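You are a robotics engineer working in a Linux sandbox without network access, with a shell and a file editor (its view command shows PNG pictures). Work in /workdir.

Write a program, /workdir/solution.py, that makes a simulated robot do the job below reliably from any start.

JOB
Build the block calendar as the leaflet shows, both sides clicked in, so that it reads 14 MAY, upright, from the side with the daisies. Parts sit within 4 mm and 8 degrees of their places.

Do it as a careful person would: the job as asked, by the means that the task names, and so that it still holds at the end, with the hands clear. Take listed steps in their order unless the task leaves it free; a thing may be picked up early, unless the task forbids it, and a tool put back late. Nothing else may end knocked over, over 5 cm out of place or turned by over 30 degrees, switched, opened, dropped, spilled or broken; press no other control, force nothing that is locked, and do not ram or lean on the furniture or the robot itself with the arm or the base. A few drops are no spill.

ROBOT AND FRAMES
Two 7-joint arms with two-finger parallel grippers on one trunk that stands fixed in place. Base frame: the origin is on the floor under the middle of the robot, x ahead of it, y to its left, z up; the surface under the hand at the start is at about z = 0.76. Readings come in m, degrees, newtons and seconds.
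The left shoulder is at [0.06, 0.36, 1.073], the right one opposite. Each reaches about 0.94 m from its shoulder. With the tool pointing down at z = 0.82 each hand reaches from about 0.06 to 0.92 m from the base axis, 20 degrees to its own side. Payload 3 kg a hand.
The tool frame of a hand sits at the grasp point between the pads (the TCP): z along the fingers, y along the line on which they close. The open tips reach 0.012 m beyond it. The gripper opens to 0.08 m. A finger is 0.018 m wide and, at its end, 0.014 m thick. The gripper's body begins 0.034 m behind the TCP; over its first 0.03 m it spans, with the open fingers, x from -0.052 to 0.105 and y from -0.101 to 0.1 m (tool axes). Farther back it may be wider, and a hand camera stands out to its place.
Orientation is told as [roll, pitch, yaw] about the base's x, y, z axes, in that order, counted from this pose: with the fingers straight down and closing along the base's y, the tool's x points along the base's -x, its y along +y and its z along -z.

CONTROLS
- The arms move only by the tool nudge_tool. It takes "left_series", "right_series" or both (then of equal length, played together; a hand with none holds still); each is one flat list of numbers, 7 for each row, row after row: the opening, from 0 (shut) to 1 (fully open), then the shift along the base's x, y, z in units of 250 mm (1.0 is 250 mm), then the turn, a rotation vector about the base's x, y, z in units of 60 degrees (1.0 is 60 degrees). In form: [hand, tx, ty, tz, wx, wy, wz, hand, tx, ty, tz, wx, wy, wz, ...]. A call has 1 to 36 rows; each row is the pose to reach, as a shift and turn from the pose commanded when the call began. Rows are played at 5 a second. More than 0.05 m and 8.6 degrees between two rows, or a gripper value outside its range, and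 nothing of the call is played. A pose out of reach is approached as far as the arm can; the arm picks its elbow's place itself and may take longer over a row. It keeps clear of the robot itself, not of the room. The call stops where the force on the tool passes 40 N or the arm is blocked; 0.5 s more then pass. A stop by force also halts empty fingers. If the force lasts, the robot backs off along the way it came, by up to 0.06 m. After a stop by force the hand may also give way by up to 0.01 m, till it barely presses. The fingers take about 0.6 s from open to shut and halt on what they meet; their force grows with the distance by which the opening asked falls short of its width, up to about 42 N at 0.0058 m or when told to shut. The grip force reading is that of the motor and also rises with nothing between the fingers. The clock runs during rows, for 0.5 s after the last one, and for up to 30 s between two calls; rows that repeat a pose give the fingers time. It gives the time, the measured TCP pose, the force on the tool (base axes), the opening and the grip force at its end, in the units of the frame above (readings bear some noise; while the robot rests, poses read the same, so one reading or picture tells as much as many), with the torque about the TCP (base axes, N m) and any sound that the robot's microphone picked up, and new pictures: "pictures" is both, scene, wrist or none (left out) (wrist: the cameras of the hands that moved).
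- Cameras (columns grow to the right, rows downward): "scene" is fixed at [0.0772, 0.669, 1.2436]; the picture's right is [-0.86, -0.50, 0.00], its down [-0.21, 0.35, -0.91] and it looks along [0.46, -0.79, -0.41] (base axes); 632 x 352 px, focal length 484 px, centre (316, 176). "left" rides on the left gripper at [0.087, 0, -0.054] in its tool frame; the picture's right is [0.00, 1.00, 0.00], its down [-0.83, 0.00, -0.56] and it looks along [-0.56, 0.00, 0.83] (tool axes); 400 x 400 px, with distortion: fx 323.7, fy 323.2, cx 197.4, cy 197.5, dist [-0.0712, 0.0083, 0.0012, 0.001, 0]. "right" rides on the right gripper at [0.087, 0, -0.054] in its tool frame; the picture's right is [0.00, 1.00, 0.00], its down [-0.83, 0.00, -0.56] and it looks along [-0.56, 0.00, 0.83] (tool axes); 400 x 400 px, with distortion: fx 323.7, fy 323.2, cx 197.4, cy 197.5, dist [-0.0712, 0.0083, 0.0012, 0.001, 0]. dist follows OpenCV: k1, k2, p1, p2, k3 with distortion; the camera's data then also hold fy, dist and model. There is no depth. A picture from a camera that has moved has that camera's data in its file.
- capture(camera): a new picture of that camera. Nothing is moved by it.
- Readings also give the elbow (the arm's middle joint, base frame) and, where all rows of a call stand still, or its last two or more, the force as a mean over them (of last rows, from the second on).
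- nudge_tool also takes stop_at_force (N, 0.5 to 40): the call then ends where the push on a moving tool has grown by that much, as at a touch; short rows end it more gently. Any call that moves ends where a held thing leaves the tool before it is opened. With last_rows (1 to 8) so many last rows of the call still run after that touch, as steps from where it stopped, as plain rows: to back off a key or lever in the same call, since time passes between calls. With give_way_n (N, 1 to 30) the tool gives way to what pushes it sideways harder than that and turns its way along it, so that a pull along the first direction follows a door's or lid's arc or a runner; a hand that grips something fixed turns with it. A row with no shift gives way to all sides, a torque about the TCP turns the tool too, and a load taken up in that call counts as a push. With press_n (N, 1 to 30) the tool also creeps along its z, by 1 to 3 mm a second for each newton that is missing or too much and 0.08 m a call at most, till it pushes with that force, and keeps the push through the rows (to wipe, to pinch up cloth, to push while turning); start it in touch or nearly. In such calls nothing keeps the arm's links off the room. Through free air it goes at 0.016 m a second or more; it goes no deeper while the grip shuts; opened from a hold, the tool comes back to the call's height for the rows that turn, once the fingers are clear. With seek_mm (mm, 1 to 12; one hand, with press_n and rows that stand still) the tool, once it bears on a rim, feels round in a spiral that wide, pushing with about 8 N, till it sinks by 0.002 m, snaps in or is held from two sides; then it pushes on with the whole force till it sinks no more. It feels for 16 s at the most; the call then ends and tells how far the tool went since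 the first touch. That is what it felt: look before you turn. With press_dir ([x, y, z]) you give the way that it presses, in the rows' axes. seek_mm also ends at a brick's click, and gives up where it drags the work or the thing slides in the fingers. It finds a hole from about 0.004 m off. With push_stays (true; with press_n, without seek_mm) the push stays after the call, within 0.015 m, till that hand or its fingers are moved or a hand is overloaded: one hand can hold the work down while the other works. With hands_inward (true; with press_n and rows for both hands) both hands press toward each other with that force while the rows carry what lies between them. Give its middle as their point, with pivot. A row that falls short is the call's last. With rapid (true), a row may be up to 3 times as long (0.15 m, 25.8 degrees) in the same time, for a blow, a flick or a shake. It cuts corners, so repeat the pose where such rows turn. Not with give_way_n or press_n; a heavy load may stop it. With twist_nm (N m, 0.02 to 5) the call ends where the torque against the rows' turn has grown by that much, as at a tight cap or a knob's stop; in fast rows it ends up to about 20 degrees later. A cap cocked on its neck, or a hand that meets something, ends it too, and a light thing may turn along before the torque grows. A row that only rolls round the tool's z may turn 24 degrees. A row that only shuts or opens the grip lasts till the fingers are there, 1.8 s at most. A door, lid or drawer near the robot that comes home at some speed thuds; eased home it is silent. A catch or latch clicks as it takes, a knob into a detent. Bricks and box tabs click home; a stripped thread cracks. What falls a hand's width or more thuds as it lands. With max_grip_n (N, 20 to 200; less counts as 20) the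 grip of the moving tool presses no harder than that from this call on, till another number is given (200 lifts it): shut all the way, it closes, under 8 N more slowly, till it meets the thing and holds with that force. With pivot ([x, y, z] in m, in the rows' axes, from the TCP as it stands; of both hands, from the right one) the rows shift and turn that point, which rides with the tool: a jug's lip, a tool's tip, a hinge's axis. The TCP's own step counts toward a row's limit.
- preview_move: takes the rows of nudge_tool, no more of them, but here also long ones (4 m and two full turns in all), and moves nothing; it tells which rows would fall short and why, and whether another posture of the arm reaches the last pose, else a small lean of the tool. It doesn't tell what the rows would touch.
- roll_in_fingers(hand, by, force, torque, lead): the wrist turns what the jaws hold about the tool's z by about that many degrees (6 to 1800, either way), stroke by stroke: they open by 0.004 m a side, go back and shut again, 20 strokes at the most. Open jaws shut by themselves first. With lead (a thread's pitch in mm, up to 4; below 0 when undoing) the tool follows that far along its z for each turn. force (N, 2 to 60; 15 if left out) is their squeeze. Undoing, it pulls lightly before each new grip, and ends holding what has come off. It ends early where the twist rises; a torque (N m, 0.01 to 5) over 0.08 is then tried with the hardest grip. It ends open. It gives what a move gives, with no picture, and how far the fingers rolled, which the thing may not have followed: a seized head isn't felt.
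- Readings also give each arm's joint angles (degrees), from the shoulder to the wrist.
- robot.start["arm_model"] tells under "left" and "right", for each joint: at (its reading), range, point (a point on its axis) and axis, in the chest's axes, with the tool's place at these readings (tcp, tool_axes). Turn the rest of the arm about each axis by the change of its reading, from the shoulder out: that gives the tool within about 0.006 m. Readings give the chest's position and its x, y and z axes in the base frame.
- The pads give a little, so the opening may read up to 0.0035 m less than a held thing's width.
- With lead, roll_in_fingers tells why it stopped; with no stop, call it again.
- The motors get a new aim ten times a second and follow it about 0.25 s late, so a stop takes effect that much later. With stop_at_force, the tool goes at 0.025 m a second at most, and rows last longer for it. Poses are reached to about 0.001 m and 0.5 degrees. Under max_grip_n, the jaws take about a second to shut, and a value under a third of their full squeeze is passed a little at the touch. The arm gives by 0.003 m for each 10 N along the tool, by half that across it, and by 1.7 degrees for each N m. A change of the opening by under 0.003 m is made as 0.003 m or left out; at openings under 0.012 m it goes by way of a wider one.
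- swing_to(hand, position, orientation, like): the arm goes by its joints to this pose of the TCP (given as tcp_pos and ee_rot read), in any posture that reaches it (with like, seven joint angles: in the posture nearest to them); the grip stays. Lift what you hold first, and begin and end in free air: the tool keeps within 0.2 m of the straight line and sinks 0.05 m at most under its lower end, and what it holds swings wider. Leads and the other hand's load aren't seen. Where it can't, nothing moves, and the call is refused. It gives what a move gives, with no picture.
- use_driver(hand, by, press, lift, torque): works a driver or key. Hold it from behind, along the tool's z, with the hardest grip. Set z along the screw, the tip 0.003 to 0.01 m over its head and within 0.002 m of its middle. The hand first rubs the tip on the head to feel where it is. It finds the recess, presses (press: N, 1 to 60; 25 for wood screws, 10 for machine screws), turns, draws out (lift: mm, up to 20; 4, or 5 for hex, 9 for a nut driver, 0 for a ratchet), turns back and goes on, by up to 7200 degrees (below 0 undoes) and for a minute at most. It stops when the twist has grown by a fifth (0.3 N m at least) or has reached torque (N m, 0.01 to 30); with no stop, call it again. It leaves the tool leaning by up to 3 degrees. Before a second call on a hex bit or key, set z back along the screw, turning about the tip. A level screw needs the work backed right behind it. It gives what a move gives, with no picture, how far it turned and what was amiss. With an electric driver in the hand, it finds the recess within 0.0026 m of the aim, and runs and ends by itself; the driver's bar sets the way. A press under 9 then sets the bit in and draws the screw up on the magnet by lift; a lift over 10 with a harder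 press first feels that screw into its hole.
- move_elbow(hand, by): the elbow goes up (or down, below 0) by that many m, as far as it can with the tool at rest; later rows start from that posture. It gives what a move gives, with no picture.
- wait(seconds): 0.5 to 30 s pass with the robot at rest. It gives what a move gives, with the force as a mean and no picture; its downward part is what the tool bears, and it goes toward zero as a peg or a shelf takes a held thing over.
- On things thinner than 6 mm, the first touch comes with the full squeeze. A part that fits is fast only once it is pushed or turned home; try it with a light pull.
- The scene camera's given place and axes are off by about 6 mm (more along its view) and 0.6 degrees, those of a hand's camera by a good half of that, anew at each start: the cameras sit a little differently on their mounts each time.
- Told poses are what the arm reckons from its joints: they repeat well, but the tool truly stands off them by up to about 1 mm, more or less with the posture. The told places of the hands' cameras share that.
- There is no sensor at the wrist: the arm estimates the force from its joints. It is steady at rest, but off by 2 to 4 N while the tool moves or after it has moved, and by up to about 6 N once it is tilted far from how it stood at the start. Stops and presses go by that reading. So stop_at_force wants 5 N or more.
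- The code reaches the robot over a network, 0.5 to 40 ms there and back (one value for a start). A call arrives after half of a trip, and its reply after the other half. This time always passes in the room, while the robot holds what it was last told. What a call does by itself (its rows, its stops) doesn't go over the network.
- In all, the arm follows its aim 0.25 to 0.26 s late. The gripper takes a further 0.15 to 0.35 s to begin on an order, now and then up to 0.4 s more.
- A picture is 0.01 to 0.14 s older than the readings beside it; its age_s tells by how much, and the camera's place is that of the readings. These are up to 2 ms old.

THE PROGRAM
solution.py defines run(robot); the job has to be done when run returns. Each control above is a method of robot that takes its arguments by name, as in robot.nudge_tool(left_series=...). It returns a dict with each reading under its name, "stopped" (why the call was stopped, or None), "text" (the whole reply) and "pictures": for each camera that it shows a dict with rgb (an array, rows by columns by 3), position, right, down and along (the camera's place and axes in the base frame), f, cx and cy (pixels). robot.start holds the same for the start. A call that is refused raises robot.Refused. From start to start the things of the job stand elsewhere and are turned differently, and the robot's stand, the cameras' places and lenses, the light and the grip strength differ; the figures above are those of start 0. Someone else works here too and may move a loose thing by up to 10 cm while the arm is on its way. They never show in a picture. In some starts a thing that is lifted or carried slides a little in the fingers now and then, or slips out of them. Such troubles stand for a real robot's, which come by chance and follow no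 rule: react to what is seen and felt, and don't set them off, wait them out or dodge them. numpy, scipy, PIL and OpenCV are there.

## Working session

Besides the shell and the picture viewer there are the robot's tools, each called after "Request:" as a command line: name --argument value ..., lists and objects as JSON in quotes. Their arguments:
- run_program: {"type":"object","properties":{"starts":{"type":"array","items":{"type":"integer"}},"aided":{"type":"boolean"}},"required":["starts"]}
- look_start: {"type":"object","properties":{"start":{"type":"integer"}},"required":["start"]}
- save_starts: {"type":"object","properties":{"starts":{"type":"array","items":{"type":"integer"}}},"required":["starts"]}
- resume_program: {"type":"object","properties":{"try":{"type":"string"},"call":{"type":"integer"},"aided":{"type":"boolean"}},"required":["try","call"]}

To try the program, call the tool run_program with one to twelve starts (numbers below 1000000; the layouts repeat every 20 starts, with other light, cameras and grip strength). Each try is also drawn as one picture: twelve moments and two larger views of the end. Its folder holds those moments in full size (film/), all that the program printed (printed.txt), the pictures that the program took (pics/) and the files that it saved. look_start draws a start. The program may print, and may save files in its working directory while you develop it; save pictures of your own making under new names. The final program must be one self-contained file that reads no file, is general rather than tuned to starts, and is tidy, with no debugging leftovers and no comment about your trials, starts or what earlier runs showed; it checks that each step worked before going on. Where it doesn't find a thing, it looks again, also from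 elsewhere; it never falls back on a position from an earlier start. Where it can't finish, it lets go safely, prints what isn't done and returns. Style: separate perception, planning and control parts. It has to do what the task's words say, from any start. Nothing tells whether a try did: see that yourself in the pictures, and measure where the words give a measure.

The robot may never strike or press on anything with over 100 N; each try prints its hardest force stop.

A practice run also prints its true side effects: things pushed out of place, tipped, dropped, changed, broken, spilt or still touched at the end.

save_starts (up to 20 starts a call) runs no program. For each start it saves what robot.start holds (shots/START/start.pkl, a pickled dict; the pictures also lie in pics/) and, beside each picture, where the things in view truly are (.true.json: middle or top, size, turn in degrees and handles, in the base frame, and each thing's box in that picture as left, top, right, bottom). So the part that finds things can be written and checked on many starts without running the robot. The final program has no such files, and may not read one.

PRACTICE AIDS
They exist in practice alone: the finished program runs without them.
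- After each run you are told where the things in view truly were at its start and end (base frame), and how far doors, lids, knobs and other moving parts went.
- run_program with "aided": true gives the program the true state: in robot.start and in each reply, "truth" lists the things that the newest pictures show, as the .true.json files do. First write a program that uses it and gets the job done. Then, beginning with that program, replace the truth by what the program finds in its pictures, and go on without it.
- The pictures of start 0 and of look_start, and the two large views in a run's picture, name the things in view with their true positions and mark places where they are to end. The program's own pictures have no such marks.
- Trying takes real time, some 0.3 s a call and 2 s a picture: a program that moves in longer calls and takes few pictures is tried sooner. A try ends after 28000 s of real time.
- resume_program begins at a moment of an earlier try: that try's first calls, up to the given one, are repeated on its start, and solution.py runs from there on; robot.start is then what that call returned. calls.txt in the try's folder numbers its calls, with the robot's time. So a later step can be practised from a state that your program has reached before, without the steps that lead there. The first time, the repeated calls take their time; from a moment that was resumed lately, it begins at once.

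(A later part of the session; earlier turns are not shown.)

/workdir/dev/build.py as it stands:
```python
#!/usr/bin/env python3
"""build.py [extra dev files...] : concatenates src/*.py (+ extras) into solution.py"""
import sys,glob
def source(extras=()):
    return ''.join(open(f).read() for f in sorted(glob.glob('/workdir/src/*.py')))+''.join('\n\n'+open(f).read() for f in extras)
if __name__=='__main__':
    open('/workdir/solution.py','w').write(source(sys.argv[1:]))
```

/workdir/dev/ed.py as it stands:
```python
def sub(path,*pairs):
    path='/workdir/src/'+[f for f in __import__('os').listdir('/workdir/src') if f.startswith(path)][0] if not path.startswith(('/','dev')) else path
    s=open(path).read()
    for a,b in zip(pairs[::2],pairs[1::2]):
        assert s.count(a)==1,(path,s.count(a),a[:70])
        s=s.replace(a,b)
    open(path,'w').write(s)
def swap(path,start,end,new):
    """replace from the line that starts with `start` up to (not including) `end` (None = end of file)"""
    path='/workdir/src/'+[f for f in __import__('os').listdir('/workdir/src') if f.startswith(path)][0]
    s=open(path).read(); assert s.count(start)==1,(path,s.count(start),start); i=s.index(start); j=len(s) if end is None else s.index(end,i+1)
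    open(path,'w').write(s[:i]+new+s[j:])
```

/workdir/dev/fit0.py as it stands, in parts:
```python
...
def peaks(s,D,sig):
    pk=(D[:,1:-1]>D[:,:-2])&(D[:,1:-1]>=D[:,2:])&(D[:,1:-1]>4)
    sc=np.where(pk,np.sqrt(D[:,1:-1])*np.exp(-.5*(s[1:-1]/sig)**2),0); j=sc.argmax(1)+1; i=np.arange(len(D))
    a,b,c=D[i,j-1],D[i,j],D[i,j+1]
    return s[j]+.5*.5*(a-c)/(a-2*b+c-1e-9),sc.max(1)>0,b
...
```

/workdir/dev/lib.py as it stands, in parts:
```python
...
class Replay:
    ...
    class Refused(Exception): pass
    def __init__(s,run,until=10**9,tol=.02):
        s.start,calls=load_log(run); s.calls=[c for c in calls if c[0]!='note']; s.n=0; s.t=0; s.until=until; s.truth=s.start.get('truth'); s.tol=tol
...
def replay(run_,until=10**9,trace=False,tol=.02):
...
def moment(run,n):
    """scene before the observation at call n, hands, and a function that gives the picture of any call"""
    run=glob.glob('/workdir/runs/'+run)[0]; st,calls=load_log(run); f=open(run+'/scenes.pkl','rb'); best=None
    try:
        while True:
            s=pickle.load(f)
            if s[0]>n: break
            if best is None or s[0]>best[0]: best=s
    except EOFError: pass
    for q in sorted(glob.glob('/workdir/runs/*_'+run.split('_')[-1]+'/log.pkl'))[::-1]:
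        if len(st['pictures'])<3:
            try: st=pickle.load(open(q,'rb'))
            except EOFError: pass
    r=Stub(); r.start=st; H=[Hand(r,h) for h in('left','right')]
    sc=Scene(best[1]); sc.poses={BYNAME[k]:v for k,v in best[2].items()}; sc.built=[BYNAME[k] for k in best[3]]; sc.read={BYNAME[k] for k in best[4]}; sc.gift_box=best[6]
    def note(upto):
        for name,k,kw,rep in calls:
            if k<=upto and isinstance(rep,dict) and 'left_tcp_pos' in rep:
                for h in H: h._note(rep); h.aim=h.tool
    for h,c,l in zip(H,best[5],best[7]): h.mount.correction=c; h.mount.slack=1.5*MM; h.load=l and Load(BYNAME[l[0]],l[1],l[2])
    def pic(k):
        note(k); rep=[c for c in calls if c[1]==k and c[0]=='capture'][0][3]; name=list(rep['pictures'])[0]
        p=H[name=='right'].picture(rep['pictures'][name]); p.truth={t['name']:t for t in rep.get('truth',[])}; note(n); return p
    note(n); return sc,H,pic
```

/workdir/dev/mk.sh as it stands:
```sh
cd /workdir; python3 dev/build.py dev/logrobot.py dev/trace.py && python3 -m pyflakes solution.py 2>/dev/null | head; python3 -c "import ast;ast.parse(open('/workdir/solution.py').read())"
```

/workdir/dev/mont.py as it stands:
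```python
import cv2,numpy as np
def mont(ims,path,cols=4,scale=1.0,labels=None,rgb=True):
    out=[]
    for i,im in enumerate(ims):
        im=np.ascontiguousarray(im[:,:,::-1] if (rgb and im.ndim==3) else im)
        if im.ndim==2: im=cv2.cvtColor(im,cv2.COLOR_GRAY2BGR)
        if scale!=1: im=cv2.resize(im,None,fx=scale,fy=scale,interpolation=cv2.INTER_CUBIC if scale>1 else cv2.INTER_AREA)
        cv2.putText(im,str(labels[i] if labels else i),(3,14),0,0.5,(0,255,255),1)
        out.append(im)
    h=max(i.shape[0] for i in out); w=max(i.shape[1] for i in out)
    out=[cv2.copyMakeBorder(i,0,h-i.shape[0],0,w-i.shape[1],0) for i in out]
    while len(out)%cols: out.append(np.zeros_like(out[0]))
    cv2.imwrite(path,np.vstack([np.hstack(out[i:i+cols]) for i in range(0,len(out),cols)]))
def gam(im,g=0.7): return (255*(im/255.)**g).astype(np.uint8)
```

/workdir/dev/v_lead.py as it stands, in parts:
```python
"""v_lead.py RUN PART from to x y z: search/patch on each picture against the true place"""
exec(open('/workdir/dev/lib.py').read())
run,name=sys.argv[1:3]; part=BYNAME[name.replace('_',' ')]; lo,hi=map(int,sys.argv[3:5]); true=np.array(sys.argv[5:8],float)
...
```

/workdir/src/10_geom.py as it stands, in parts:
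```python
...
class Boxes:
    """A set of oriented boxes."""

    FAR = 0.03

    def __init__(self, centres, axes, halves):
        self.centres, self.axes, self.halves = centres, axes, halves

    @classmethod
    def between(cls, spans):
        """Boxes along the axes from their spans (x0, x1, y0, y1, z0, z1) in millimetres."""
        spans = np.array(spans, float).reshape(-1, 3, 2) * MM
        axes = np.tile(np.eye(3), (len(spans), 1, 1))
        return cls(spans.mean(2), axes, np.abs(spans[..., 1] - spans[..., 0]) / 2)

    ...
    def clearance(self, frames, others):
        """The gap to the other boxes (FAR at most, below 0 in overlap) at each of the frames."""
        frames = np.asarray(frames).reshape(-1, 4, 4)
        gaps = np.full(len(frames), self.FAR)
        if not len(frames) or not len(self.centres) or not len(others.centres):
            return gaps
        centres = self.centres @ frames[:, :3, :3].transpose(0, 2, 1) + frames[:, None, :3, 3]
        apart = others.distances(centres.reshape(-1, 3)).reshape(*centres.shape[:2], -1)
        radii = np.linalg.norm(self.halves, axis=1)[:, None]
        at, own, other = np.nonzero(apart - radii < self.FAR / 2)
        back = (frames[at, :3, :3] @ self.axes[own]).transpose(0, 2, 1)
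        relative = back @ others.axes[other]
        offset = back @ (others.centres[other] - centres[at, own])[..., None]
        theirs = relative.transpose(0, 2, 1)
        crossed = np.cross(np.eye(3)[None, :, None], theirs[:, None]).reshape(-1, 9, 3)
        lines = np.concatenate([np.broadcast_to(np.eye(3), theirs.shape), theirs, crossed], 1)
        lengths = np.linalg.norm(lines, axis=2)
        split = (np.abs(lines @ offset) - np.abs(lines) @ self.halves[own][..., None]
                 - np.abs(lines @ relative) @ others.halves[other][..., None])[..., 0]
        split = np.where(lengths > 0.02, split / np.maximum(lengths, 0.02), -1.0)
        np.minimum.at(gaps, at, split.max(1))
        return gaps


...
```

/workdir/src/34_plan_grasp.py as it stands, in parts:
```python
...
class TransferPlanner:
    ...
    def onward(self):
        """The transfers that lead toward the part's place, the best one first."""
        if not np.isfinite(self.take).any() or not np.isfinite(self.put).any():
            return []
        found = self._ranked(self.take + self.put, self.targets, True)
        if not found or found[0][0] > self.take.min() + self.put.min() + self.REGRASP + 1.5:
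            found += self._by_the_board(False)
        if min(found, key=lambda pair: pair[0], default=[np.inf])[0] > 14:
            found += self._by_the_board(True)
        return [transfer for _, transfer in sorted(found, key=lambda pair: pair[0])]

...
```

Request:
run_program --starts '[40,41,42,43,44,48,50,52,53,58]' --aided true

```text
start 40: the program ran to its end; ended at 636 s after 303 calls; force stops 0; side effects: none; picture: runs/038_start40/film.png
truly, at the start (base frame, m): green month bar middle [0.471, -0.348, 0.772], turned -19.0 degrees; orange month bar middle [0.647, -0.184, 0.772], turned -85.0 degrees; yellow month bar middle [0.639, 0.007, 0.772], turned -84.0 degrees; pink date cube middle [0.485, 0.022, 0.785], turned 163.0 degrees; blue date cube middle [0.589, 0.283, 0.783], turned 50.0 degrees; calendar roof middle [0.462, -0.202, 0.771], turned 108.0 degrees; calendar side middle [0.615, 0.183, 0.809], turned -90.0 degrees; calendar side middle [0.615, 0.137, 0.809], turned -90.0 degrees; box lid middle [0.77, -0.41, 0.857], turned -90.0 degrees; calendar leaflet middle [0.776, -0.041, 0.893], turned -90.0 degrees; calendar plinth middle [0.577, -0.04, 0.78], turned -90.0 degrees; gift box middle [0.77, -0.41, 0.808], turned -90.0 degrees; blue card offcut middle [0.81, -0.27, 0.76], turned -28.0 degrees; teal work board middle [0.545, -0.04, 0.77], turned -90.0 degrees; embosser lever middle [0.94, -0.31, 0.822], turned to -22.0 degrees (shut -22.0, open 2.0); label maker print key middle [0.937, -0.148, 0.801], slid to -0.0 (shut 0.0, open 0.002)
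truly, at the end (base frame, m): yellow month bar middle [0.573, -0.043, 0.788], turned -90.0 degrees; pink date cube middle [0.584, -0.024, 0.813], turned -90.0 degrees; blue date cube middle [0.586, -0.062, 0.813], turned -90.0 degrees; calendar roof middle [0.586, -0.043, 0.842], turned 90.0 degrees; calendar side middle [0.585, -0.001, 0.811], turned -90.0 degrees; calendar side middle [0.586, -0.086, 0.811], turned -89.0 degrees; box lid middle [0.77, -0.41, 0.857], turned -90.0 degrees; floral pocket mirror middle [0.741, 0.505, 0.765], turned -130.0 degrees; gift box middle [0.77, -0.41, 0.808], turned -90.0 degrees
truly, parts that move: embosser lever turns from -22 (shut) to 2 (open) degrees: -22 at the start, -22 to -22 on the way, -22 at the end; label maker print key slides from 0 (shut) to 2 (open) mm: -0 at the start, -0 to -0 on the way, -0 at the end; lemon print bag clip lever turns from 0 (shut) to 20 (open) degrees: -0 at the start, -0 to -0 on the way, -0 at the end; label maker power key slides from 0 (shut) to 2 (open) mm: -0 at the start, -0 to -0 on the way, -0 at the end; label maker space key slides from 0 (shut) to 2 (open) mm: -0 at the start, -0 to -0 on the way, -0 at the end; label maker delete key slides from 0 (shut) to 2 (open) mm: -0 at the start, -0 to -0 on the way, -0 at the end; top right drawer cabinet drawer slides from 0 (shut) to 315 (open) mm: 0 at the start, 0 to 0 on the way, 0 at the end; biscuit clip lever turns from 0 (shut) to 16 (open) degrees: -0 at the start, -0 to -0 on the way, -0 at the end
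[302] The calendar is built and reads 14 MAY.

start 41: the program ran to its end; ended at 566 s after 275 calls; force stops 0; side effects: none; picture: runs/038_start41/film.png
truly, at the start (base frame, m): green month bar middle [0.644, -0.269, 0.772], turned 107.0 degrees; orange month bar middle [0.774, -0.223, 0.772], turned 69.0 degrees; yellow month bar middle [0.721, -0.116, 0.772], turned -140.0 degrees; pink date cube middle [0.7, 0.287, 0.785], turned -34.0 degrees; blue date cube middle [0.728, 0.118, 0.785], turned 49.0 degrees; calendar roof middle [0.625, 0.014, 0.771], turned -75.0 degrees; calendar side middle [0.765, 0.233, 0.809], turned -90.0 degrees; calendar side middle [0.765, 0.187, 0.809], turned -90.0 degrees; teal work board middle [0.695, 0.01, 0.77], turned -90.0 degrees; calendar plinth middle [0.727, 0.01, 0.78], turned -90.0 degrees; box lid middle [0.92, -0.36, 0.857], turned -90.0 degrees
truly, at the end (base frame, m): yellow month bar middle [0.726, 0.006, 0.788], turned -89.0 degrees; pink date cube middle [0.739, 0.025, 0.813], turned -89.0 degrees; blue date cube middle [0.739, -0.013, 0.813], turned -89.0 degrees; calendar roof middle [0.739, 0.007, 0.842], turned -89.0 degrees; calendar side middle [0.737, 0.049, 0.811], turned -89.0 degrees; calendar side middle [0.739, -0.036, 0.811], turned -89.0 degrees
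truly, parts that move: lemon print bag clip lever turns from 0 (shut) to 20 (open) degrees: -0 at the start, -0 to -0 on the way, -0 at the end; label maker print key slides from 0 (shut) to 2 (open) mm: -0 at the start, -0 to -0 on the way, -0 at the end; top right drawer cabinet drawer slides from 0 (shut) to 315 (open) mm: 0 at the start, 0 to 0 on the way, 0 at the end; biscuit clip lever turns from 0 (shut) to 16 (open) degrees: -0 at the start, -0 to -0 on the way, -0 at the end; crystal pen top turns from 0 (shut) to 180 (open) degrees: -0 at the start, -0 to -0 on the way, -0 at the end; floral notebook cover turns from 0 (shut) to 185 (open) degrees: -0 at the start, -0 to -0 on the way, -0 at the end; embosser lever turns from -22 (shut) to 2 (open) degrees: -22 at the start, -22 to -22 on the way, -22 at the end; second right drawer cabinet drawer slides from 0 (shut) to 315 (open) mm: 0 at the start, 0 to 0 on the way, 0 at the end
[274] The calendar is built and reads 14 MAY.

start 42: the program ran to its end; ended at 559 s after 276 calls; force stops 0; side effects: none; picture: runs/038_start42/film.png
truly, at the start (base frame, m): green month bar middle [0.749, -0.284, 0.772], turned 83.0 degrees; orange month bar middle [0.573, -0.041, 0.772], turned -29.0 degrees; yellow month bar middle [0.572, -0.196, 0.772], turned 115.0 degrees; pink date cube middle [0.632, -0.149, 0.785], turned 95.0 degrees; blue date cube middle [0.596, 0.227, 0.785], turned -105.0 degrees; calendar roof middle [0.581, -0.336, 0.771], turned -2.0 degrees; calendar side middle [0.715, 0.183, 0.809], turned -90.0 degrees; calendar side middle [0.715, 0.137, 0.809], turned -90.0 degrees; box lid middle [0.87, -0.41, 0.857], turned -90.0 degrees; teal work board middle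 [0.645, -0.04, 0.77], turned -90.0 degrees; calendar plinth middle [0.677, -0.04, 0.78], turned -90.0 degrees; gift box middle [0.87, -0.41, 0.808], turned -90.0 degrees; calendar leaflet middle [0.876, -0.041, 0.893], turned -90.0 degrees; blue card offcut middle [0.91, -0.271, 0.76], turned -28.0 degrees; lilac crystal pen middle [0.905, 0.298, 0.774], turned 85.0 degrees; lemon print bag clip lever middle [0.878, 0.382, 0.781], turned to -0.0 degrees (shut 0.0, open 20.0)
truly, at the end (base frame, m): yellow month bar middle [0.672, -0.042, 0.788], turned -89.0 degrees; pink date cube middle [0.683, -0.022, 0.813], turned -90.0 degrees; blue date cube middle [0.684, -0.061, 0.813], turned -90.0 degrees; calendar roof middle [0.684, -0.042, 0.842], turned 90.0 degrees; calendar side middle [0.684, 0.001, 0.811], turned -90.0 degrees; calendar side middle [0.685, -0.084, 0.811], turned -90.0 degrees
truly, parts that move: lemon print bag clip lever turns from 0 (shut) to 20 (open) degrees: -0 at the start, -0 to -0 on the way, -0 at the end; top right drawer cabinet drawer slides from 0 (shut) to 315 (open) mm: 0 at the start, 0 to 0 on the way, 0 at the end; second right drawer cabinet drawer slides from 0 (shut) to 315 (open) mm: 0 at the start, 0 to 0 on the way, 0 at the end; embosser lever turns from -22 (shut) to 2 (open) degrees: -22 at the start, -22 to -22 on the way, -22 at the end
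[275] The calendar is built and reads 14 MAY.

start 43: the program ran to its end; ended at 702 s after 347 calls; force stops 0; side effects: none; picture: runs/038_start43/film.png
truly, at the start (base frame, m): green month bar middle [0.73, -0.102, 0.772], turned 60.0 degrees; orange month bar middle [0.69, -0.005, 0.772], turned -53.0 degrees; yellow month bar middle [0.545, -0.083, 0.772], turned -56.0 degrees; pink date cube middle [0.657, 0.208, 0.785], turned 41.0 degrees; blue date cube middle [0.655, 0.392, 0.785], turned 167.0 degrees; calendar roof middle [0.57, 0.06, 0.771], turned -90.0 degrees; calendar side middle [0.715, 0.333, 0.809], turned -90.0 degrees; calendar side middle [0.715, 0.287, 0.809], turned -90.0 degrees; teal work board middle [0.645, 0.11, 0.77], turned -90.0 degrees; calendar plinth middle [0.677, 0.11, 0.78], turned -90.0 degrees; calendar leaflet middle [0.876, 0.109, 0.893], turned -90.0 degrees
truly, at the end (base frame, m): yellow month bar middle [0.674, 0.11, 0.788], turned -90.0 degrees; pink date cube middle [0.686, 0.13, 0.813], turned -90.0 degrees; blue date cube middle [0.686, 0.091, 0.813], turned -90.0 degrees; calendar roof middle [0.686, 0.11, 0.842], turned -90.0 degrees; calendar side middle [0.687, 0.153, 0.811], turned -90.0 degrees; calendar side middle [0.686, 0.068, 0.811], turned -90.0 degrees
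truly, parts that move: lemon print bag clip lever turns from 0 (shut) to 20 (open) degrees: -0 at the start, -0 to -0 on the way, -0 at the end; top right drawer cabinet drawer slides from 0 (shut) to 315 (open) mm: 0 at the start, 0 to 0 on the way, 0 at the end; second right drawer cabinet drawer slides from 0 (shut) to 315 (open) mm: 0 at the start, 0 to 0 on the way, 0 at the end; embosser lever turns from -22 (shut) to 2 (open) degrees: -22 at the start, -22 to -22 on the way, -22 at the end
[346] The calendar is built and reads 14 MAY.

start 44: the program ran to its end; ended at 853 s after 402 calls; force stops 0; side effects: none; picture: runs/038_start44/film.png
truly, at the start (base frame, m): green month bar middle [0.584, -0.325, 0.772], turned -84.0 degrees; orange month bar middle [0.587, -0.207, 0.772], turned -85.0 degrees; yellow month bar middle [0.728, -0.276, 0.772], turned 50.0 degrees; pink date cube middle [0.697, 0.14, 0.785], turned 149.0 degrees; blue date cube middle [0.604, 0.252, 0.785], turned -42.0 degrees; calendar roof middle [0.62, -0.09, 0.771], turned -90.0 degrees; calendar side middle [0.765, 0.183, 0.809], turned -90.0 degrees; calendar side middle [0.765, 0.137, 0.809], turned -90.0 degrees; box lid middle [0.92, -0.41, 0.857], turned -90.0 degrees; calendar plinth middle [0.727, -0.04, 0.78], turned -90.0 degrees; teal work board middle [0.695, -0.04, 0.77], turned -90.0 degrees; gift box middle [0.92, -0.41, 0.808], turned -90.0 degrees; calendar leaflet middle [0.926, -0.041, 0.893], turned -90.0 degrees; blue card offcut middle [0.96, -0.271, 0.76], turned -28.0 degrees
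truly, at the end (base frame, m): yellow month bar middle [0.72, -0.039, 0.788], turned -89.0 degrees; pink date cube middle [0.73, -0.019, 0.813], turned -90.0 degrees; blue date cube middle [0.733, -0.058, 0.813], turned -89.0 degrees; calendar roof middle [0.732, -0.039, 0.842], turned 91.0 degrees; calendar side middle [0.733, -0.082, 0.811], turned 91.0 degrees
truly, parts that move: lemon print bag clip lever turns from 0 (shut) to 20 (open) degrees: -0 at the start, -0 to -0 on the way, -0 at the end; top right drawer cabinet drawer slides from 0 (shut) to 315 (open) mm: 0 at the start, 0 to 0 on the way, 0 at the end; embosser lever turns from -22 (shut) to 2 (open) degrees: -22 at the start, -22 to -22 on the way, -22 at the end; grey floral bag clip lever turns from 0 (shut) to 20 (open) degrees: -0 at the start, -0 to -0 on the way, -0 at the end; crystal pen top turns from 0 (shut) to 180 (open) degrees: -0 at the start, -0 to -0 on the way, -0 at the end; second right drawer cabinet drawer slides from 0 (shut) to 315 (open) mm: 0 at the start, 0 to 0 on the way, 0 at the end
[401] The calendar is built and reads 14 MAY.

start 48: the program ran to its end; ended at 636 s after 312 calls; force stops 0; side effects: none; picture: runs/038_start48/film.png
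truly, at the start (base frame, m): green month bar middle [0.652, -0.359, 0.772], turned 111.0 degrees; orange month bar middle [0.788, -0.332, 0.772], turned 110.0 degrees; yellow month bar middle [0.724, -0.333, 0.772], turned -56.0 degrees; pink date cube middle [0.801, -0.221, 0.785], turned 139.0 degrees; blue date cube middle [0.742, 0.212, 0.785], turned 90.0 degrees; calendar roof middle [0.672, -0.105, 0.771], turned 97.0 degrees; calendar side middle [0.815, 0.133, 0.809], turned -90.0 degrees; calendar side middle [0.815, 0.087, 0.809], turned -90.0 degrees; teal work board middle [0.745, -0.09, 0.77], turned -90.0 degrees; calendar plinth middle [0.777, -0.09, 0.78], turned -90.0 degrees
truly, at the end (base frame, m): pink date cube middle [0.787, -0.066, 0.813], turned -89.0 degrees; blue date cube middle [0.788, -0.104, 0.813], turned -89.0 degrees; calendar roof middle [0.787, -0.085, 0.842], turned 91.0 degrees; calendar side middle [0.786, -0.043, 0.811], turned -89.0 degrees
truly, parts that move: lemon print bag clip lever turns from 0 (shut) to 20 (open) degrees: -0 at the start, -0 to -0 on the way, -0 at the end; top right drawer cabinet drawer slides from 0 (shut) to 315 (open) mm: 0 at the start, 0 to 0 on the way, 0 at the end; second right drawer cabinet drawer slides from 0 (shut) to 315 (open) mm: 0 at the start, 0 to 0 on the way, 0 at the end; third right drawer cabinet drawer slides from 0 (shut) to 315 (open) mm: 0 at the start, 0 to 0 on the way, 0 at the end; biscuit clip lever turns from 0 (shut) to 16 (open) degrees: -0 at the start, -0 to -0 on the way, -0 at the end
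[311] The calendar is built and reads 14 MAY.

start 50: the program ran to its end; ended at 586 s after 293 calls; force stops 0; side effects: none; picture: runs/038_start50/film.png
truly, at the start (base frame, m): green month bar middle [0.695, -0.359, 0.772], turned -56.0 degrees; orange month bar middle [0.59, -0.115, 0.772], turned -93.0 degrees; yellow month bar middle [0.717, -0.249, 0.772], turned -153.0 degrees; pink date cube middle [0.59, 0.049, 0.785], turned -73.0 degrees; blue date cube middle [0.646, -0.069, 0.785], turned 151.0 degrees; calendar roof middle [0.609, -0.277, 0.771], turned 105.0 degrees; calendar side middle [0.765, 0.133, 0.809], turned -90.0 degrees; calendar side middle [0.765, 0.087, 0.809], turned -90.0 degrees; teal work board middle [0.695, -0.09, 0.77], turned -90.0 degrees; calendar plinth middle [0.727, -0.09, 0.78], turned -90.0 degrees; calendar leaflet middle [0.926, -0.091, 0.893], turned -90.0 degrees; lilac crystal pen middle [0.955, 0.248, 0.774], turned 85.0 degrees; lemon print bag clip lever middle [0.927, 0.332, 0.781], turned to -0.0 degrees (shut 0.0, open 20.0); white pencil middle [0.975, 0.237, 0.774], turned 83.0 degrees; lemon print bag clip middle [0.93, 0.333, 0.775], turned -69.0 degrees; grey floral bag clip lever middle [0.92, 0.368, 0.781], turned to -0.0 degrees (shut 0.0, open 20.0)
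truly, at the end (base frame, m): yellow month bar middle [0.72, -0.088, 0.788], turned -90.0 degrees; pink date cube middle [0.732, -0.068, 0.813], turned -91.0 degrees; blue date cube middle [0.731, -0.106, 0.813], turned -91.0 degrees; calendar roof middle [0.733, -0.087, 0.842], turned -91.0 degrees; calendar side middle [0.734, -0.045, 0.811], turned -91.0 degrees; calendar side middle [0.732, -0.13, 0.811], turned -91.0 degrees
truly, parts that move: lemon print bag clip lever turns from 0 (shut) to 20 (open) degrees: -0 at the start, -0 to -0 on the way, -0 at the end; grey floral bag clip lever turns from 0 (shut) to 20 (open) degrees: -0 at the start, -0 to -0 on the way, -0 at the end; label maker print key slides from 0 (shut) to 2 (open) mm: -0 at the start, -0 to -0 on the way, -0 at the end; top right drawer cabinet drawer slides from 0 (shut) to 315 (open) mm: 0 at the start, 0 to 0 on the way, 0 at the end; embosser lever turns from -22 (shut) to 2 (open) degrees: -22 at the start, -22 to -22 on the way, -22 at the end; second right drawer cabinet drawer slides from 0 (shut) to 315 (open) mm: 0 at the start, 0 to 0 on the way, 0 at the end
[292] The calendar is built and reads 14 MAY.

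start 52: the program did not end by itself; ended at 270 s after 122 calls; force stops 0; side effects: none; picture: runs/038_start52/film.png
truly, at the start (base frame, m): green month bar middle [0.795, -0.183, 0.766], turned -88.0 degrees; orange month bar middle [0.56, 0.129, 0.772], turned 113.0 degrees; yellow month bar middle [0.668, -0.03, 0.772], turned -42.0 degrees; pink date cube middle [0.608, 0.367, 0.785], turned -92.0 degrees; blue date cube middle [0.703, 0.205, 0.785], turned -111.0 degrees; calendar roof middle [0.579, -0.19, 0.771], turned 98.0 degrees; calendar side middle [0.715, 0.333, 0.809], turned -90.0 degrees; calendar side middle [0.715, 0.287, 0.809], turned -90.0 degrees; box lid middle [0.87, -0.26, 0.857], turned -90.0 degrees; teal work board middle [0.645, 0.11, 0.77], turned -90.0 degrees; calendar plinth middle [0.677, 0.11, 0.78], turned -90.0 degrees; gift box middle [0.87, -0.26, 0.808], turned -90.0 degrees
truly, at the end (base frame, m): green month bar middle [0.621, -0.047, 0.772], turned -84.0 degrees; orange month bar middle [0.56, 0.129, 0.772], turned 113.0 degrees; yellow month bar middle [0.668, -0.03, 0.772], turned -42.0 degrees; pink date cube middle [0.608, 0.367, 0.785], turned -92.0 degrees; blue date cube middle [0.703, 0.205, 0.785], turned -111.0 degrees; calendar roof middle [0.579, -0.19, 0.771], turned 98.0 degrees; calendar side middle [0.686, 0.153, 0.811], turned -90.0 degrees; calendar side middle [0.686, 0.067, 0.811], turned -90.0 degrees; calendar plinth middle [0.678, 0.11, 0.78], turned -90.0 degrees; teal work board middle [0.645, 0.11, 0.77], turned -90.0 degrees; calendar leaflet middle [0.876, 0.109, 0.893], turned -90.0 degrees; top right drawer cabinet drawer middle [0.688, -0.1, 0.537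], slid to 0.0 (shut 0.0, open 0.315); box lid middle [0.87, -0.26, 0.857], turned -90.0 degrees; gift box middle [0.871, -0.26, 0.809], turned -90.0 degrees; second right drawer cabinet drawer middle [0.688, -0.1, 0.441], slid to 0.0 (shut 0.0, open 0.315)
truly, parts that move: lemon print bag clip lever turns from 0 (shut) to 20 (open) degrees: -0 at the start, -0 to -0 on the way, -0 at the end; top right drawer cabinet drawer slides from 0 (shut) to 315 (open) mm: 0 at the start, 0 to 0 on the way, 0 at the end; embosser lever turns from -22 (shut) to 2 (open) degrees: -22 at the start, -22 to -22 on the way, -22 at the end; second right drawer cabinet drawer slides from 0 (shut) to 315 (open) mm: 0 at the start, 0 to 0 on the way, 0 at the end; biscuit clip lever turns from 0 (shut) to 16 (open) degrees: -0 at the start, -0 to -0 on the way, -0 at the end; label maker print key slides from 0 (shut) to 2 (open) mm: -0 at the start, -0 to -0 on the way, -0 at the end

start 53: the program ran to its end; ended at 507 s after 248 calls; force stops 0; side effects: none; picture: runs/038_start53/film.png
truly, at the start (base frame, m): green month bar middle [0.63, -0.26, 0.772], turned -105.0 degrees; orange month bar middle [0.668, -0.004, 0.772], turned -13.0 degrees; yellow month bar middle [0.779, -0.228, 0.772], turned 21.0 degrees; pink date cube middle [0.633, 0.068, 0.785], turned -89.0 degrees; blue date cube middle [0.733, 0.149, 0.785], turned -89.0 degrees; calendar roof middle [0.67, -0.09, 0.771], turned -90.0 degrees; calendar side middle [0.815, 0.183, 0.809], turned -90.0 degrees; calendar side middle [0.815, 0.137, 0.809], turned -90.0 degrees; teal work board middle [0.745, -0.04, 0.77], turned -90.0 degrees; calendar plinth middle [0.777,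 -0.04, 0.78], turned -90.0 degrees
truly, at the end (base frame, m): yellow month bar middle [0.774, -0.046, 0.788], turned -89.0 degrees; pink date cube middle [0.785, -0.026, 0.813], turned -89.0 degrees; blue date cube middle [0.787, -0.064, 0.813], turned -89.0 degrees; calendar roof middle [0.786, -0.046, 0.842], turned -89.0 degrees; calendar side middle [0.785, -0.002, 0.811], turned -89.0 degrees; calendar side middle [0.787, -0.088, 0.811], turned -88.0 degrees
truly, parts that move: lemon print bag clip lever turns from 0 (shut) to 20 (open) degrees: -0 at the start, -0 to -0 on the way, -0 at the end; top right drawer cabinet drawer slides from 0 (shut) to 315 (open) mm: 0 at the start, 0 to 0 on the way, 0 at the end; embosser lever turns from -22 (shut) to 2 (open) degrees: -22 at the start, -22 to -22 on the way, -22 at the end; grey floral bag clip lever turns from 0 (shut) to 20 (open) degrees: -0 at the start, -0 to -0 on the way, -0 at the end; correction tape supply reel turns from 0 (shut) to 360 (open) degrees: -0 at the start, -0 to -0 on the way, -0 at the end; biscuit clip lever turns from 0 (shut) to 16 (open) degrees: -0 at the start, -0 to -0 on the way, -0 at the end; second right drawer cabinet drawer slides from 0 (shut) to 315 (open) mm: 0 at the start, 0 to 0 on the way, 0 at the end
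[247] The calendar is built and reads 14 MAY.

start 58: the program ran to its end; ended at 622 s after 297 calls; force stops 0; side effects: none; picture: runs/038_start58/film.png
truly, at the start (base frame, m): green month bar middle [0.602, -0.037, 0.772], turned 31.0 degrees; orange month bar middle [0.759, -0.068, 0.772], turned 94.0 degrees; yellow month bar middle [0.691, -0.169, 0.772], turned 15.0 degrees; pink date cube middle [0.569, 0.329, 0.785], turned 161.0 degrees; blue date cube middle [0.714, -0.034, 0.785], turned -165.0 degrees; calendar roof middle [0.6, 0.196, 0.771], turned -27.0 degrees; calendar side middle [0.715, 0.283, 0.809], turned -90.0 degrees; calendar side middle [0.715, 0.237, 0.809], turned -90.0 degrees; box lid middle [0.87, -0.31, 0.857], turned -90.0 degrees; teal work board middle [0.645, 0.06, 0.77], turned -90.0 degrees; calendar plinth middle [0.677, 0.06, 0.78], turned -90.0 degrees; gift box middle [0.87, -0.31, 0.808], turned -90.0 degrees; blue card offcut middle [0.91, -0.17, 0.76], turned -28.0 degrees; calendar leaflet middle [0.876, 0.059, 0.893], turned -90.0 degrees
truly, at the end (base frame, m): yellow month bar middle [0.676, 0.055, 0.788], turned -89.0 degrees; pink date cube middle [0.688, 0.075, 0.813], turned -89.0 degrees; blue date cube middle [0.687, 0.036, 0.813], turned -89.0 degrees; calendar roof middle [0.688, 0.055, 0.842], turned -89.0 degrees; calendar side middle [0.687, 0.098, 0.811], turned -89.0 degrees; calendar side middle [0.689, 0.012, 0.811], turned -89.0 degrees
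truly, parts that move: lemon print bag clip lever turns from 0 (shut) to 20 (open) degrees: -0 at the start, -0 to -0 on the way, -0 at the end; top right drawer cabinet drawer slides from 0 (shut) to 315 (open) mm: 0 at the start, 0 to 0 on the way, 0 at the end; embosser lever turns from -22 (shut) to 2 (open) degrees: -22 at the start, -22 to -22 on the way, -22 at the end; second right drawer cabinet drawer slides from 0 (shut) to 315 (open) mm: 0 at the start, 0 to 0 on the way, 0 at the end; label maker print key slides from 0 (shut) to 2 (open) mm: -0 at the start, -0 to -0 on the way, -0 at the end; label maker power key slides from 0 (shut) to 2 (open) mm: -0 at the start, -0 to -0 on the way, -0 at the end; grey floral bag clip lever turns from 0 (shut) to 20 (open) degrees: -0 at the start, -0 to -0 on the way, -0 at the end
[296] The calendar is built and reads 14 MAY.
```

```bash
cd /workdir; python3 dev/sum.py '038_*'; tail -8 runs/038_start52/trace.txt | cut -c1-170; cat runs/038_start52/printed.txt | tail -5; tail -3 runs/038_start52/calls.txt; ls -la --time-style=full-iso runs/038_start52 | cut -c20-; dmesg 2>/dev/null | tail -5; free -m; cat /sys/fs/cgroup/memory.max /sys/fs/cgroup/memory.events /sys/fs/cgroup/memory.peak 2>/dev/null
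```

```text
038_start52 122 |  yell 141.1/48 pink 251.7/-2 blue 119.1/-21 cale 326.3/8 | 120 green bar isn't where it was; 
038_start53 248 |  yell 1.0/0 pink 1.0/0 blue 0.9/0 cale 1.1/0 | 
038_start41 275 |  yell 0.4/0 pink 1.5/0 blue 0.9/0 cale 1.3/0 | 
038_start42 276 |  yell 0.7/0 pink 1.8/-1 blue 1.5/-1 cale 1.0/-1 | 
038_start50 293 |  yell 1.3/1 pink 1.5/0 blue 1.8/0 cale 0.1/0 | 265 roof slip; 
038_start48 312 |  yell 1.0/0 pink 0.8/0 blue 0.9/0 cale 0.1/0 | 
038_start58 297 |  yell 0.4/0 pink 0.8/0 blue 1.5/0 cale 0.1/0 | 
038_start40 303 |  yell 1.1/0 pink 1.3/0 blue 1.8/0 cale 1.4/0 | 
038_start43 347 |  yell 1.1/0 pink 0.6/0 blue 0.8/0 cale 1.0/0 | 238 pink cube slip; 
038_start44 402 |  yell 0.7/0 pink 2.7/-1 blue 0.7/0 cale 1.0/0 | 55 right side slip x2; 371 roof slip; 
[116 253s] sits green bar False off 150.5 -137.8 -15.4 -0.0 -0.0 0.4
[116 253s] TRANSFER green bar left w12 [1. 0. 9.] [ 0.561 -0.039  0.782] yaw -90 tilt 8 -> [0.654 0.111 0.797] yaw -105 tilt 8 True
[120 268s] track green bar s0.42 c0.00 v1.00 n24 d 1.9 0.6 -0.1 -0.0 0.1 -0.3
[120 268s] search green bar s0.83 c0.99 v1.00 n31 dbt0.00 at [ 0.622 -0.048  0.772]
[120 268s] track green bar s0.74 c0.99 v1.00 n31 d -0.3 0.3 0.3 0.3 2.2 0.3
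[120 268s] >> Trying again: the green bar isn't where it was.
[122 270s] track green bar s0.88 c1.00 v1.00 n32 d -0.6 0.3 0.4 0.3 2.1 0.3
[122 270s] sits green bar False off 158.6 -76.8 -15.5 0.0 -0.1 5.7
120 268.2 s capture
121 270.2 s nudge_tool
122 270.2 s capture

 agent    4096 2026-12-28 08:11:15.013128577 +0000 .
 agent    4096 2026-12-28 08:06:22.049117870 +0000 ..
 agent    2534 1970-01-01 00:00:00.000000000 +0000 calls.txt
 agent    4096 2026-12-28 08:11:14.997128577 +0000 film
 agent 1573537 1970-01-01 00:00:00.000000000 +0000 film.png
 agent  498207 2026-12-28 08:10:55.121127850 +0000 log.pkl
 agent    4096 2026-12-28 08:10:55.115371951 +0000 pics
 agent       0 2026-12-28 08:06:11.074786201 +0000 printed.txt
 agent   35198 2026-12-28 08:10:55.129127850 +0000 scenes.pkl
 agent  135428 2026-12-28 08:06:10.782248908 +0000 solution.py
 agent    5098 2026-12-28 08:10:55.325127858 +0000 trace.txt
               total        used        free      shared  buff/cache   available
Mem:            3984         353        3534          13         324        3631
Swap:              0           0           0
```

```bash
cd /workdir; python3 - <<'E'
exec(open('/workdir/dev/ed.py').read())
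sub('10','''    FAR = 0.03

''','''    FAR = 0.03
    BATCH = 128

''','''        frames = np.asarray(frames).reshape(-1, 4, 4)
        gaps = np.full(len(frames), self.FAR)
        if not len(frames) or not len(self.centres) or not len(others.centres):
            return gaps
''','''        frames = np.asarray(frames).reshape(-1, 4, 4)
        if len(frames) > self.BATCH:
            return np.concatenate([self.clearance(frames[at:at + self.BATCH], others)
                                   for at in range(0, len(frames), self.BATCH)])
        gaps = np.full(len(frames), self.FAR)
        if not len(frames) or not len(self.centres) or not len(others.centres):
            return gaps
''')
E
python3 /tmp/mem.py; cat > dev/memrun.py <<'E'
"""memrun.py RUN: replays a run and lists the largest memory peaks by function"""
import resource,tracemalloc
exec(open('/workdir/dev/lib.py').read())
tracemalloc.start(); peaks={}; times={}
def wrap(owner,name):
    old=owner[name] if isinstance(owner,dict) else getattr(owner,name)
    def new(*a,**k):
        base=tracemalloc.get_traced_memory()[0]; tracemalloc.reset_peak(); t=time.process_time(); r=old(*a,**k)
        peaks[name]=max(peaks.get(name,0),(tracemalloc.get_traced_memory()[1]-base)/1e6); times.setdefault(name,[]).append(time.process_time()-t); return r
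    owner.__setitem__(name,new) if isinstance(owner,dict) else setattr(owner,name,new)
g=globals()
for n in 'find_board fit_edges level_candidates tumbled_candidates sobered in_the_way plan_push plan_route viewpoints plan_put_down plan_loosening'.split(): wrap(g,n)
wrap(TransferPlanner,'__init__'); wrap(TransferPlanner,'_by_the_board')
replay('/workdir/runs/'+sys.argv[1])
print(' '.join('%s %.0fMB %.1f/%.0fs;'%(k,v,max(times[k]),sum(times[k])) for k,v in sorted(peaks.items(),key=lambda x:-x[1])))
E
python3 dev/memrun.py 038_start44 & python3 dev/memrun.py 038_start43; wait
```

```text
import 83.7890625
log 106.96875
grasps peak 6 MB now 1 0.4s rss 114.734375
3592
grasps peak 16 MB now 2 0.5s rss 123.734375
3600
grasps peak 6 MB now 3 0.3s rss 123.734375
2456
grasps peak 6 MB now 3 0.3s rss 123.734375
2300
way peak 22 MB now 3 1.0s rss 135.125
planner green bar peak 40 MB now 4 2.8s rss 152.515625
onward peak 5 MB now 4 0.0s rss 152.515625
board peak 31 MB now 4 5.5s rss 152.515625
tip peak 59 MB now 4 7.8s rss 174.71875
planner pink cube peak 26 MB now 4 0.4s rss 174.71875
onward peak 3 MB now 3 0.0s rss 174.71875
board peak 45 MB now 3 2.1s rss 174.71875
tip peak 128 MB now 3 6.2s rss 233.2890625
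planner roof peak 23 MB now 3 0.8s rss 233.2890625
onward peak 3 MB now 3 0.0s rss 233.2890625
board peak 18 MB now 3 2.0s rss 233.2890625
tip peak 18 MB now 3 4.1s rss 233.2890625
The right side is in its place.
The left side is in its place.
The green bar is in its place.
The orange bar is in its place.
The yellow bar is in its place.
Trying again: the pink cube slipped out of the fingers.
The pink cube is in its place.
The blue cube is in its place.
The roof is in its place.
_by_the_board 125MB 5.5/16s; fit_edges 80MB 0.1/23s; find_board 75MB 1.1/1s; __init__ 39MB 2.4/11s; sobered 34MB 0.2/10s; in_the_way 22MB 2.6/9s; level_candidates 19MB 0.4/15s; viewpoints 4MB 0.1/3s; plan_route 3MB 0.1/3s; plan_push 3MB 0.5/1s;
Trying again: the right side slipped out of the fingers.
Trying again: the right side slipped out of the fingers.
The right side is in its place.
The left side is in its place.
The green bar is in its place.
The orange bar is in its place.
The yellow bar is in its place.
The pink cube is in its place.
The blue cube is in its place.
Trying again: the roof slipped out of the fingers.
The roof is in its place.
fit_edges 80MB 0.2/49s; find_board 74MB 1.1/1s; __init__ 39MB 2.5/12s; sobered 34MB 0.2/18s; _by_the_board 28MB 11.9/35s; level_candidates 20MB 0.4/42s; in_the_way 16MB 2.5/15s; tumbled_candidates 9MB 1.1/4s; viewpoints 4MB 0.1/5s; plan_route 3MB 0.2/4s; plan_push 3MB 0.5/2s;
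```

```bash
cd /workdir; sh dev/mk.sh; cat > dev/memwatch.sh <<'E'
for i in $(seq 1 1500); do ps -eo rss,args | awk '/python/ && !/awk/{s+=$1; if($1>m)m=$1; n++} END{print n, int(s/1024), int(m/1024)}'; sleep 1; done > /tmp/memwatch.txt
E
nohup sh dev/memwatch.sh >/dev/null 2>&1 &
```

```text
(no output)
```

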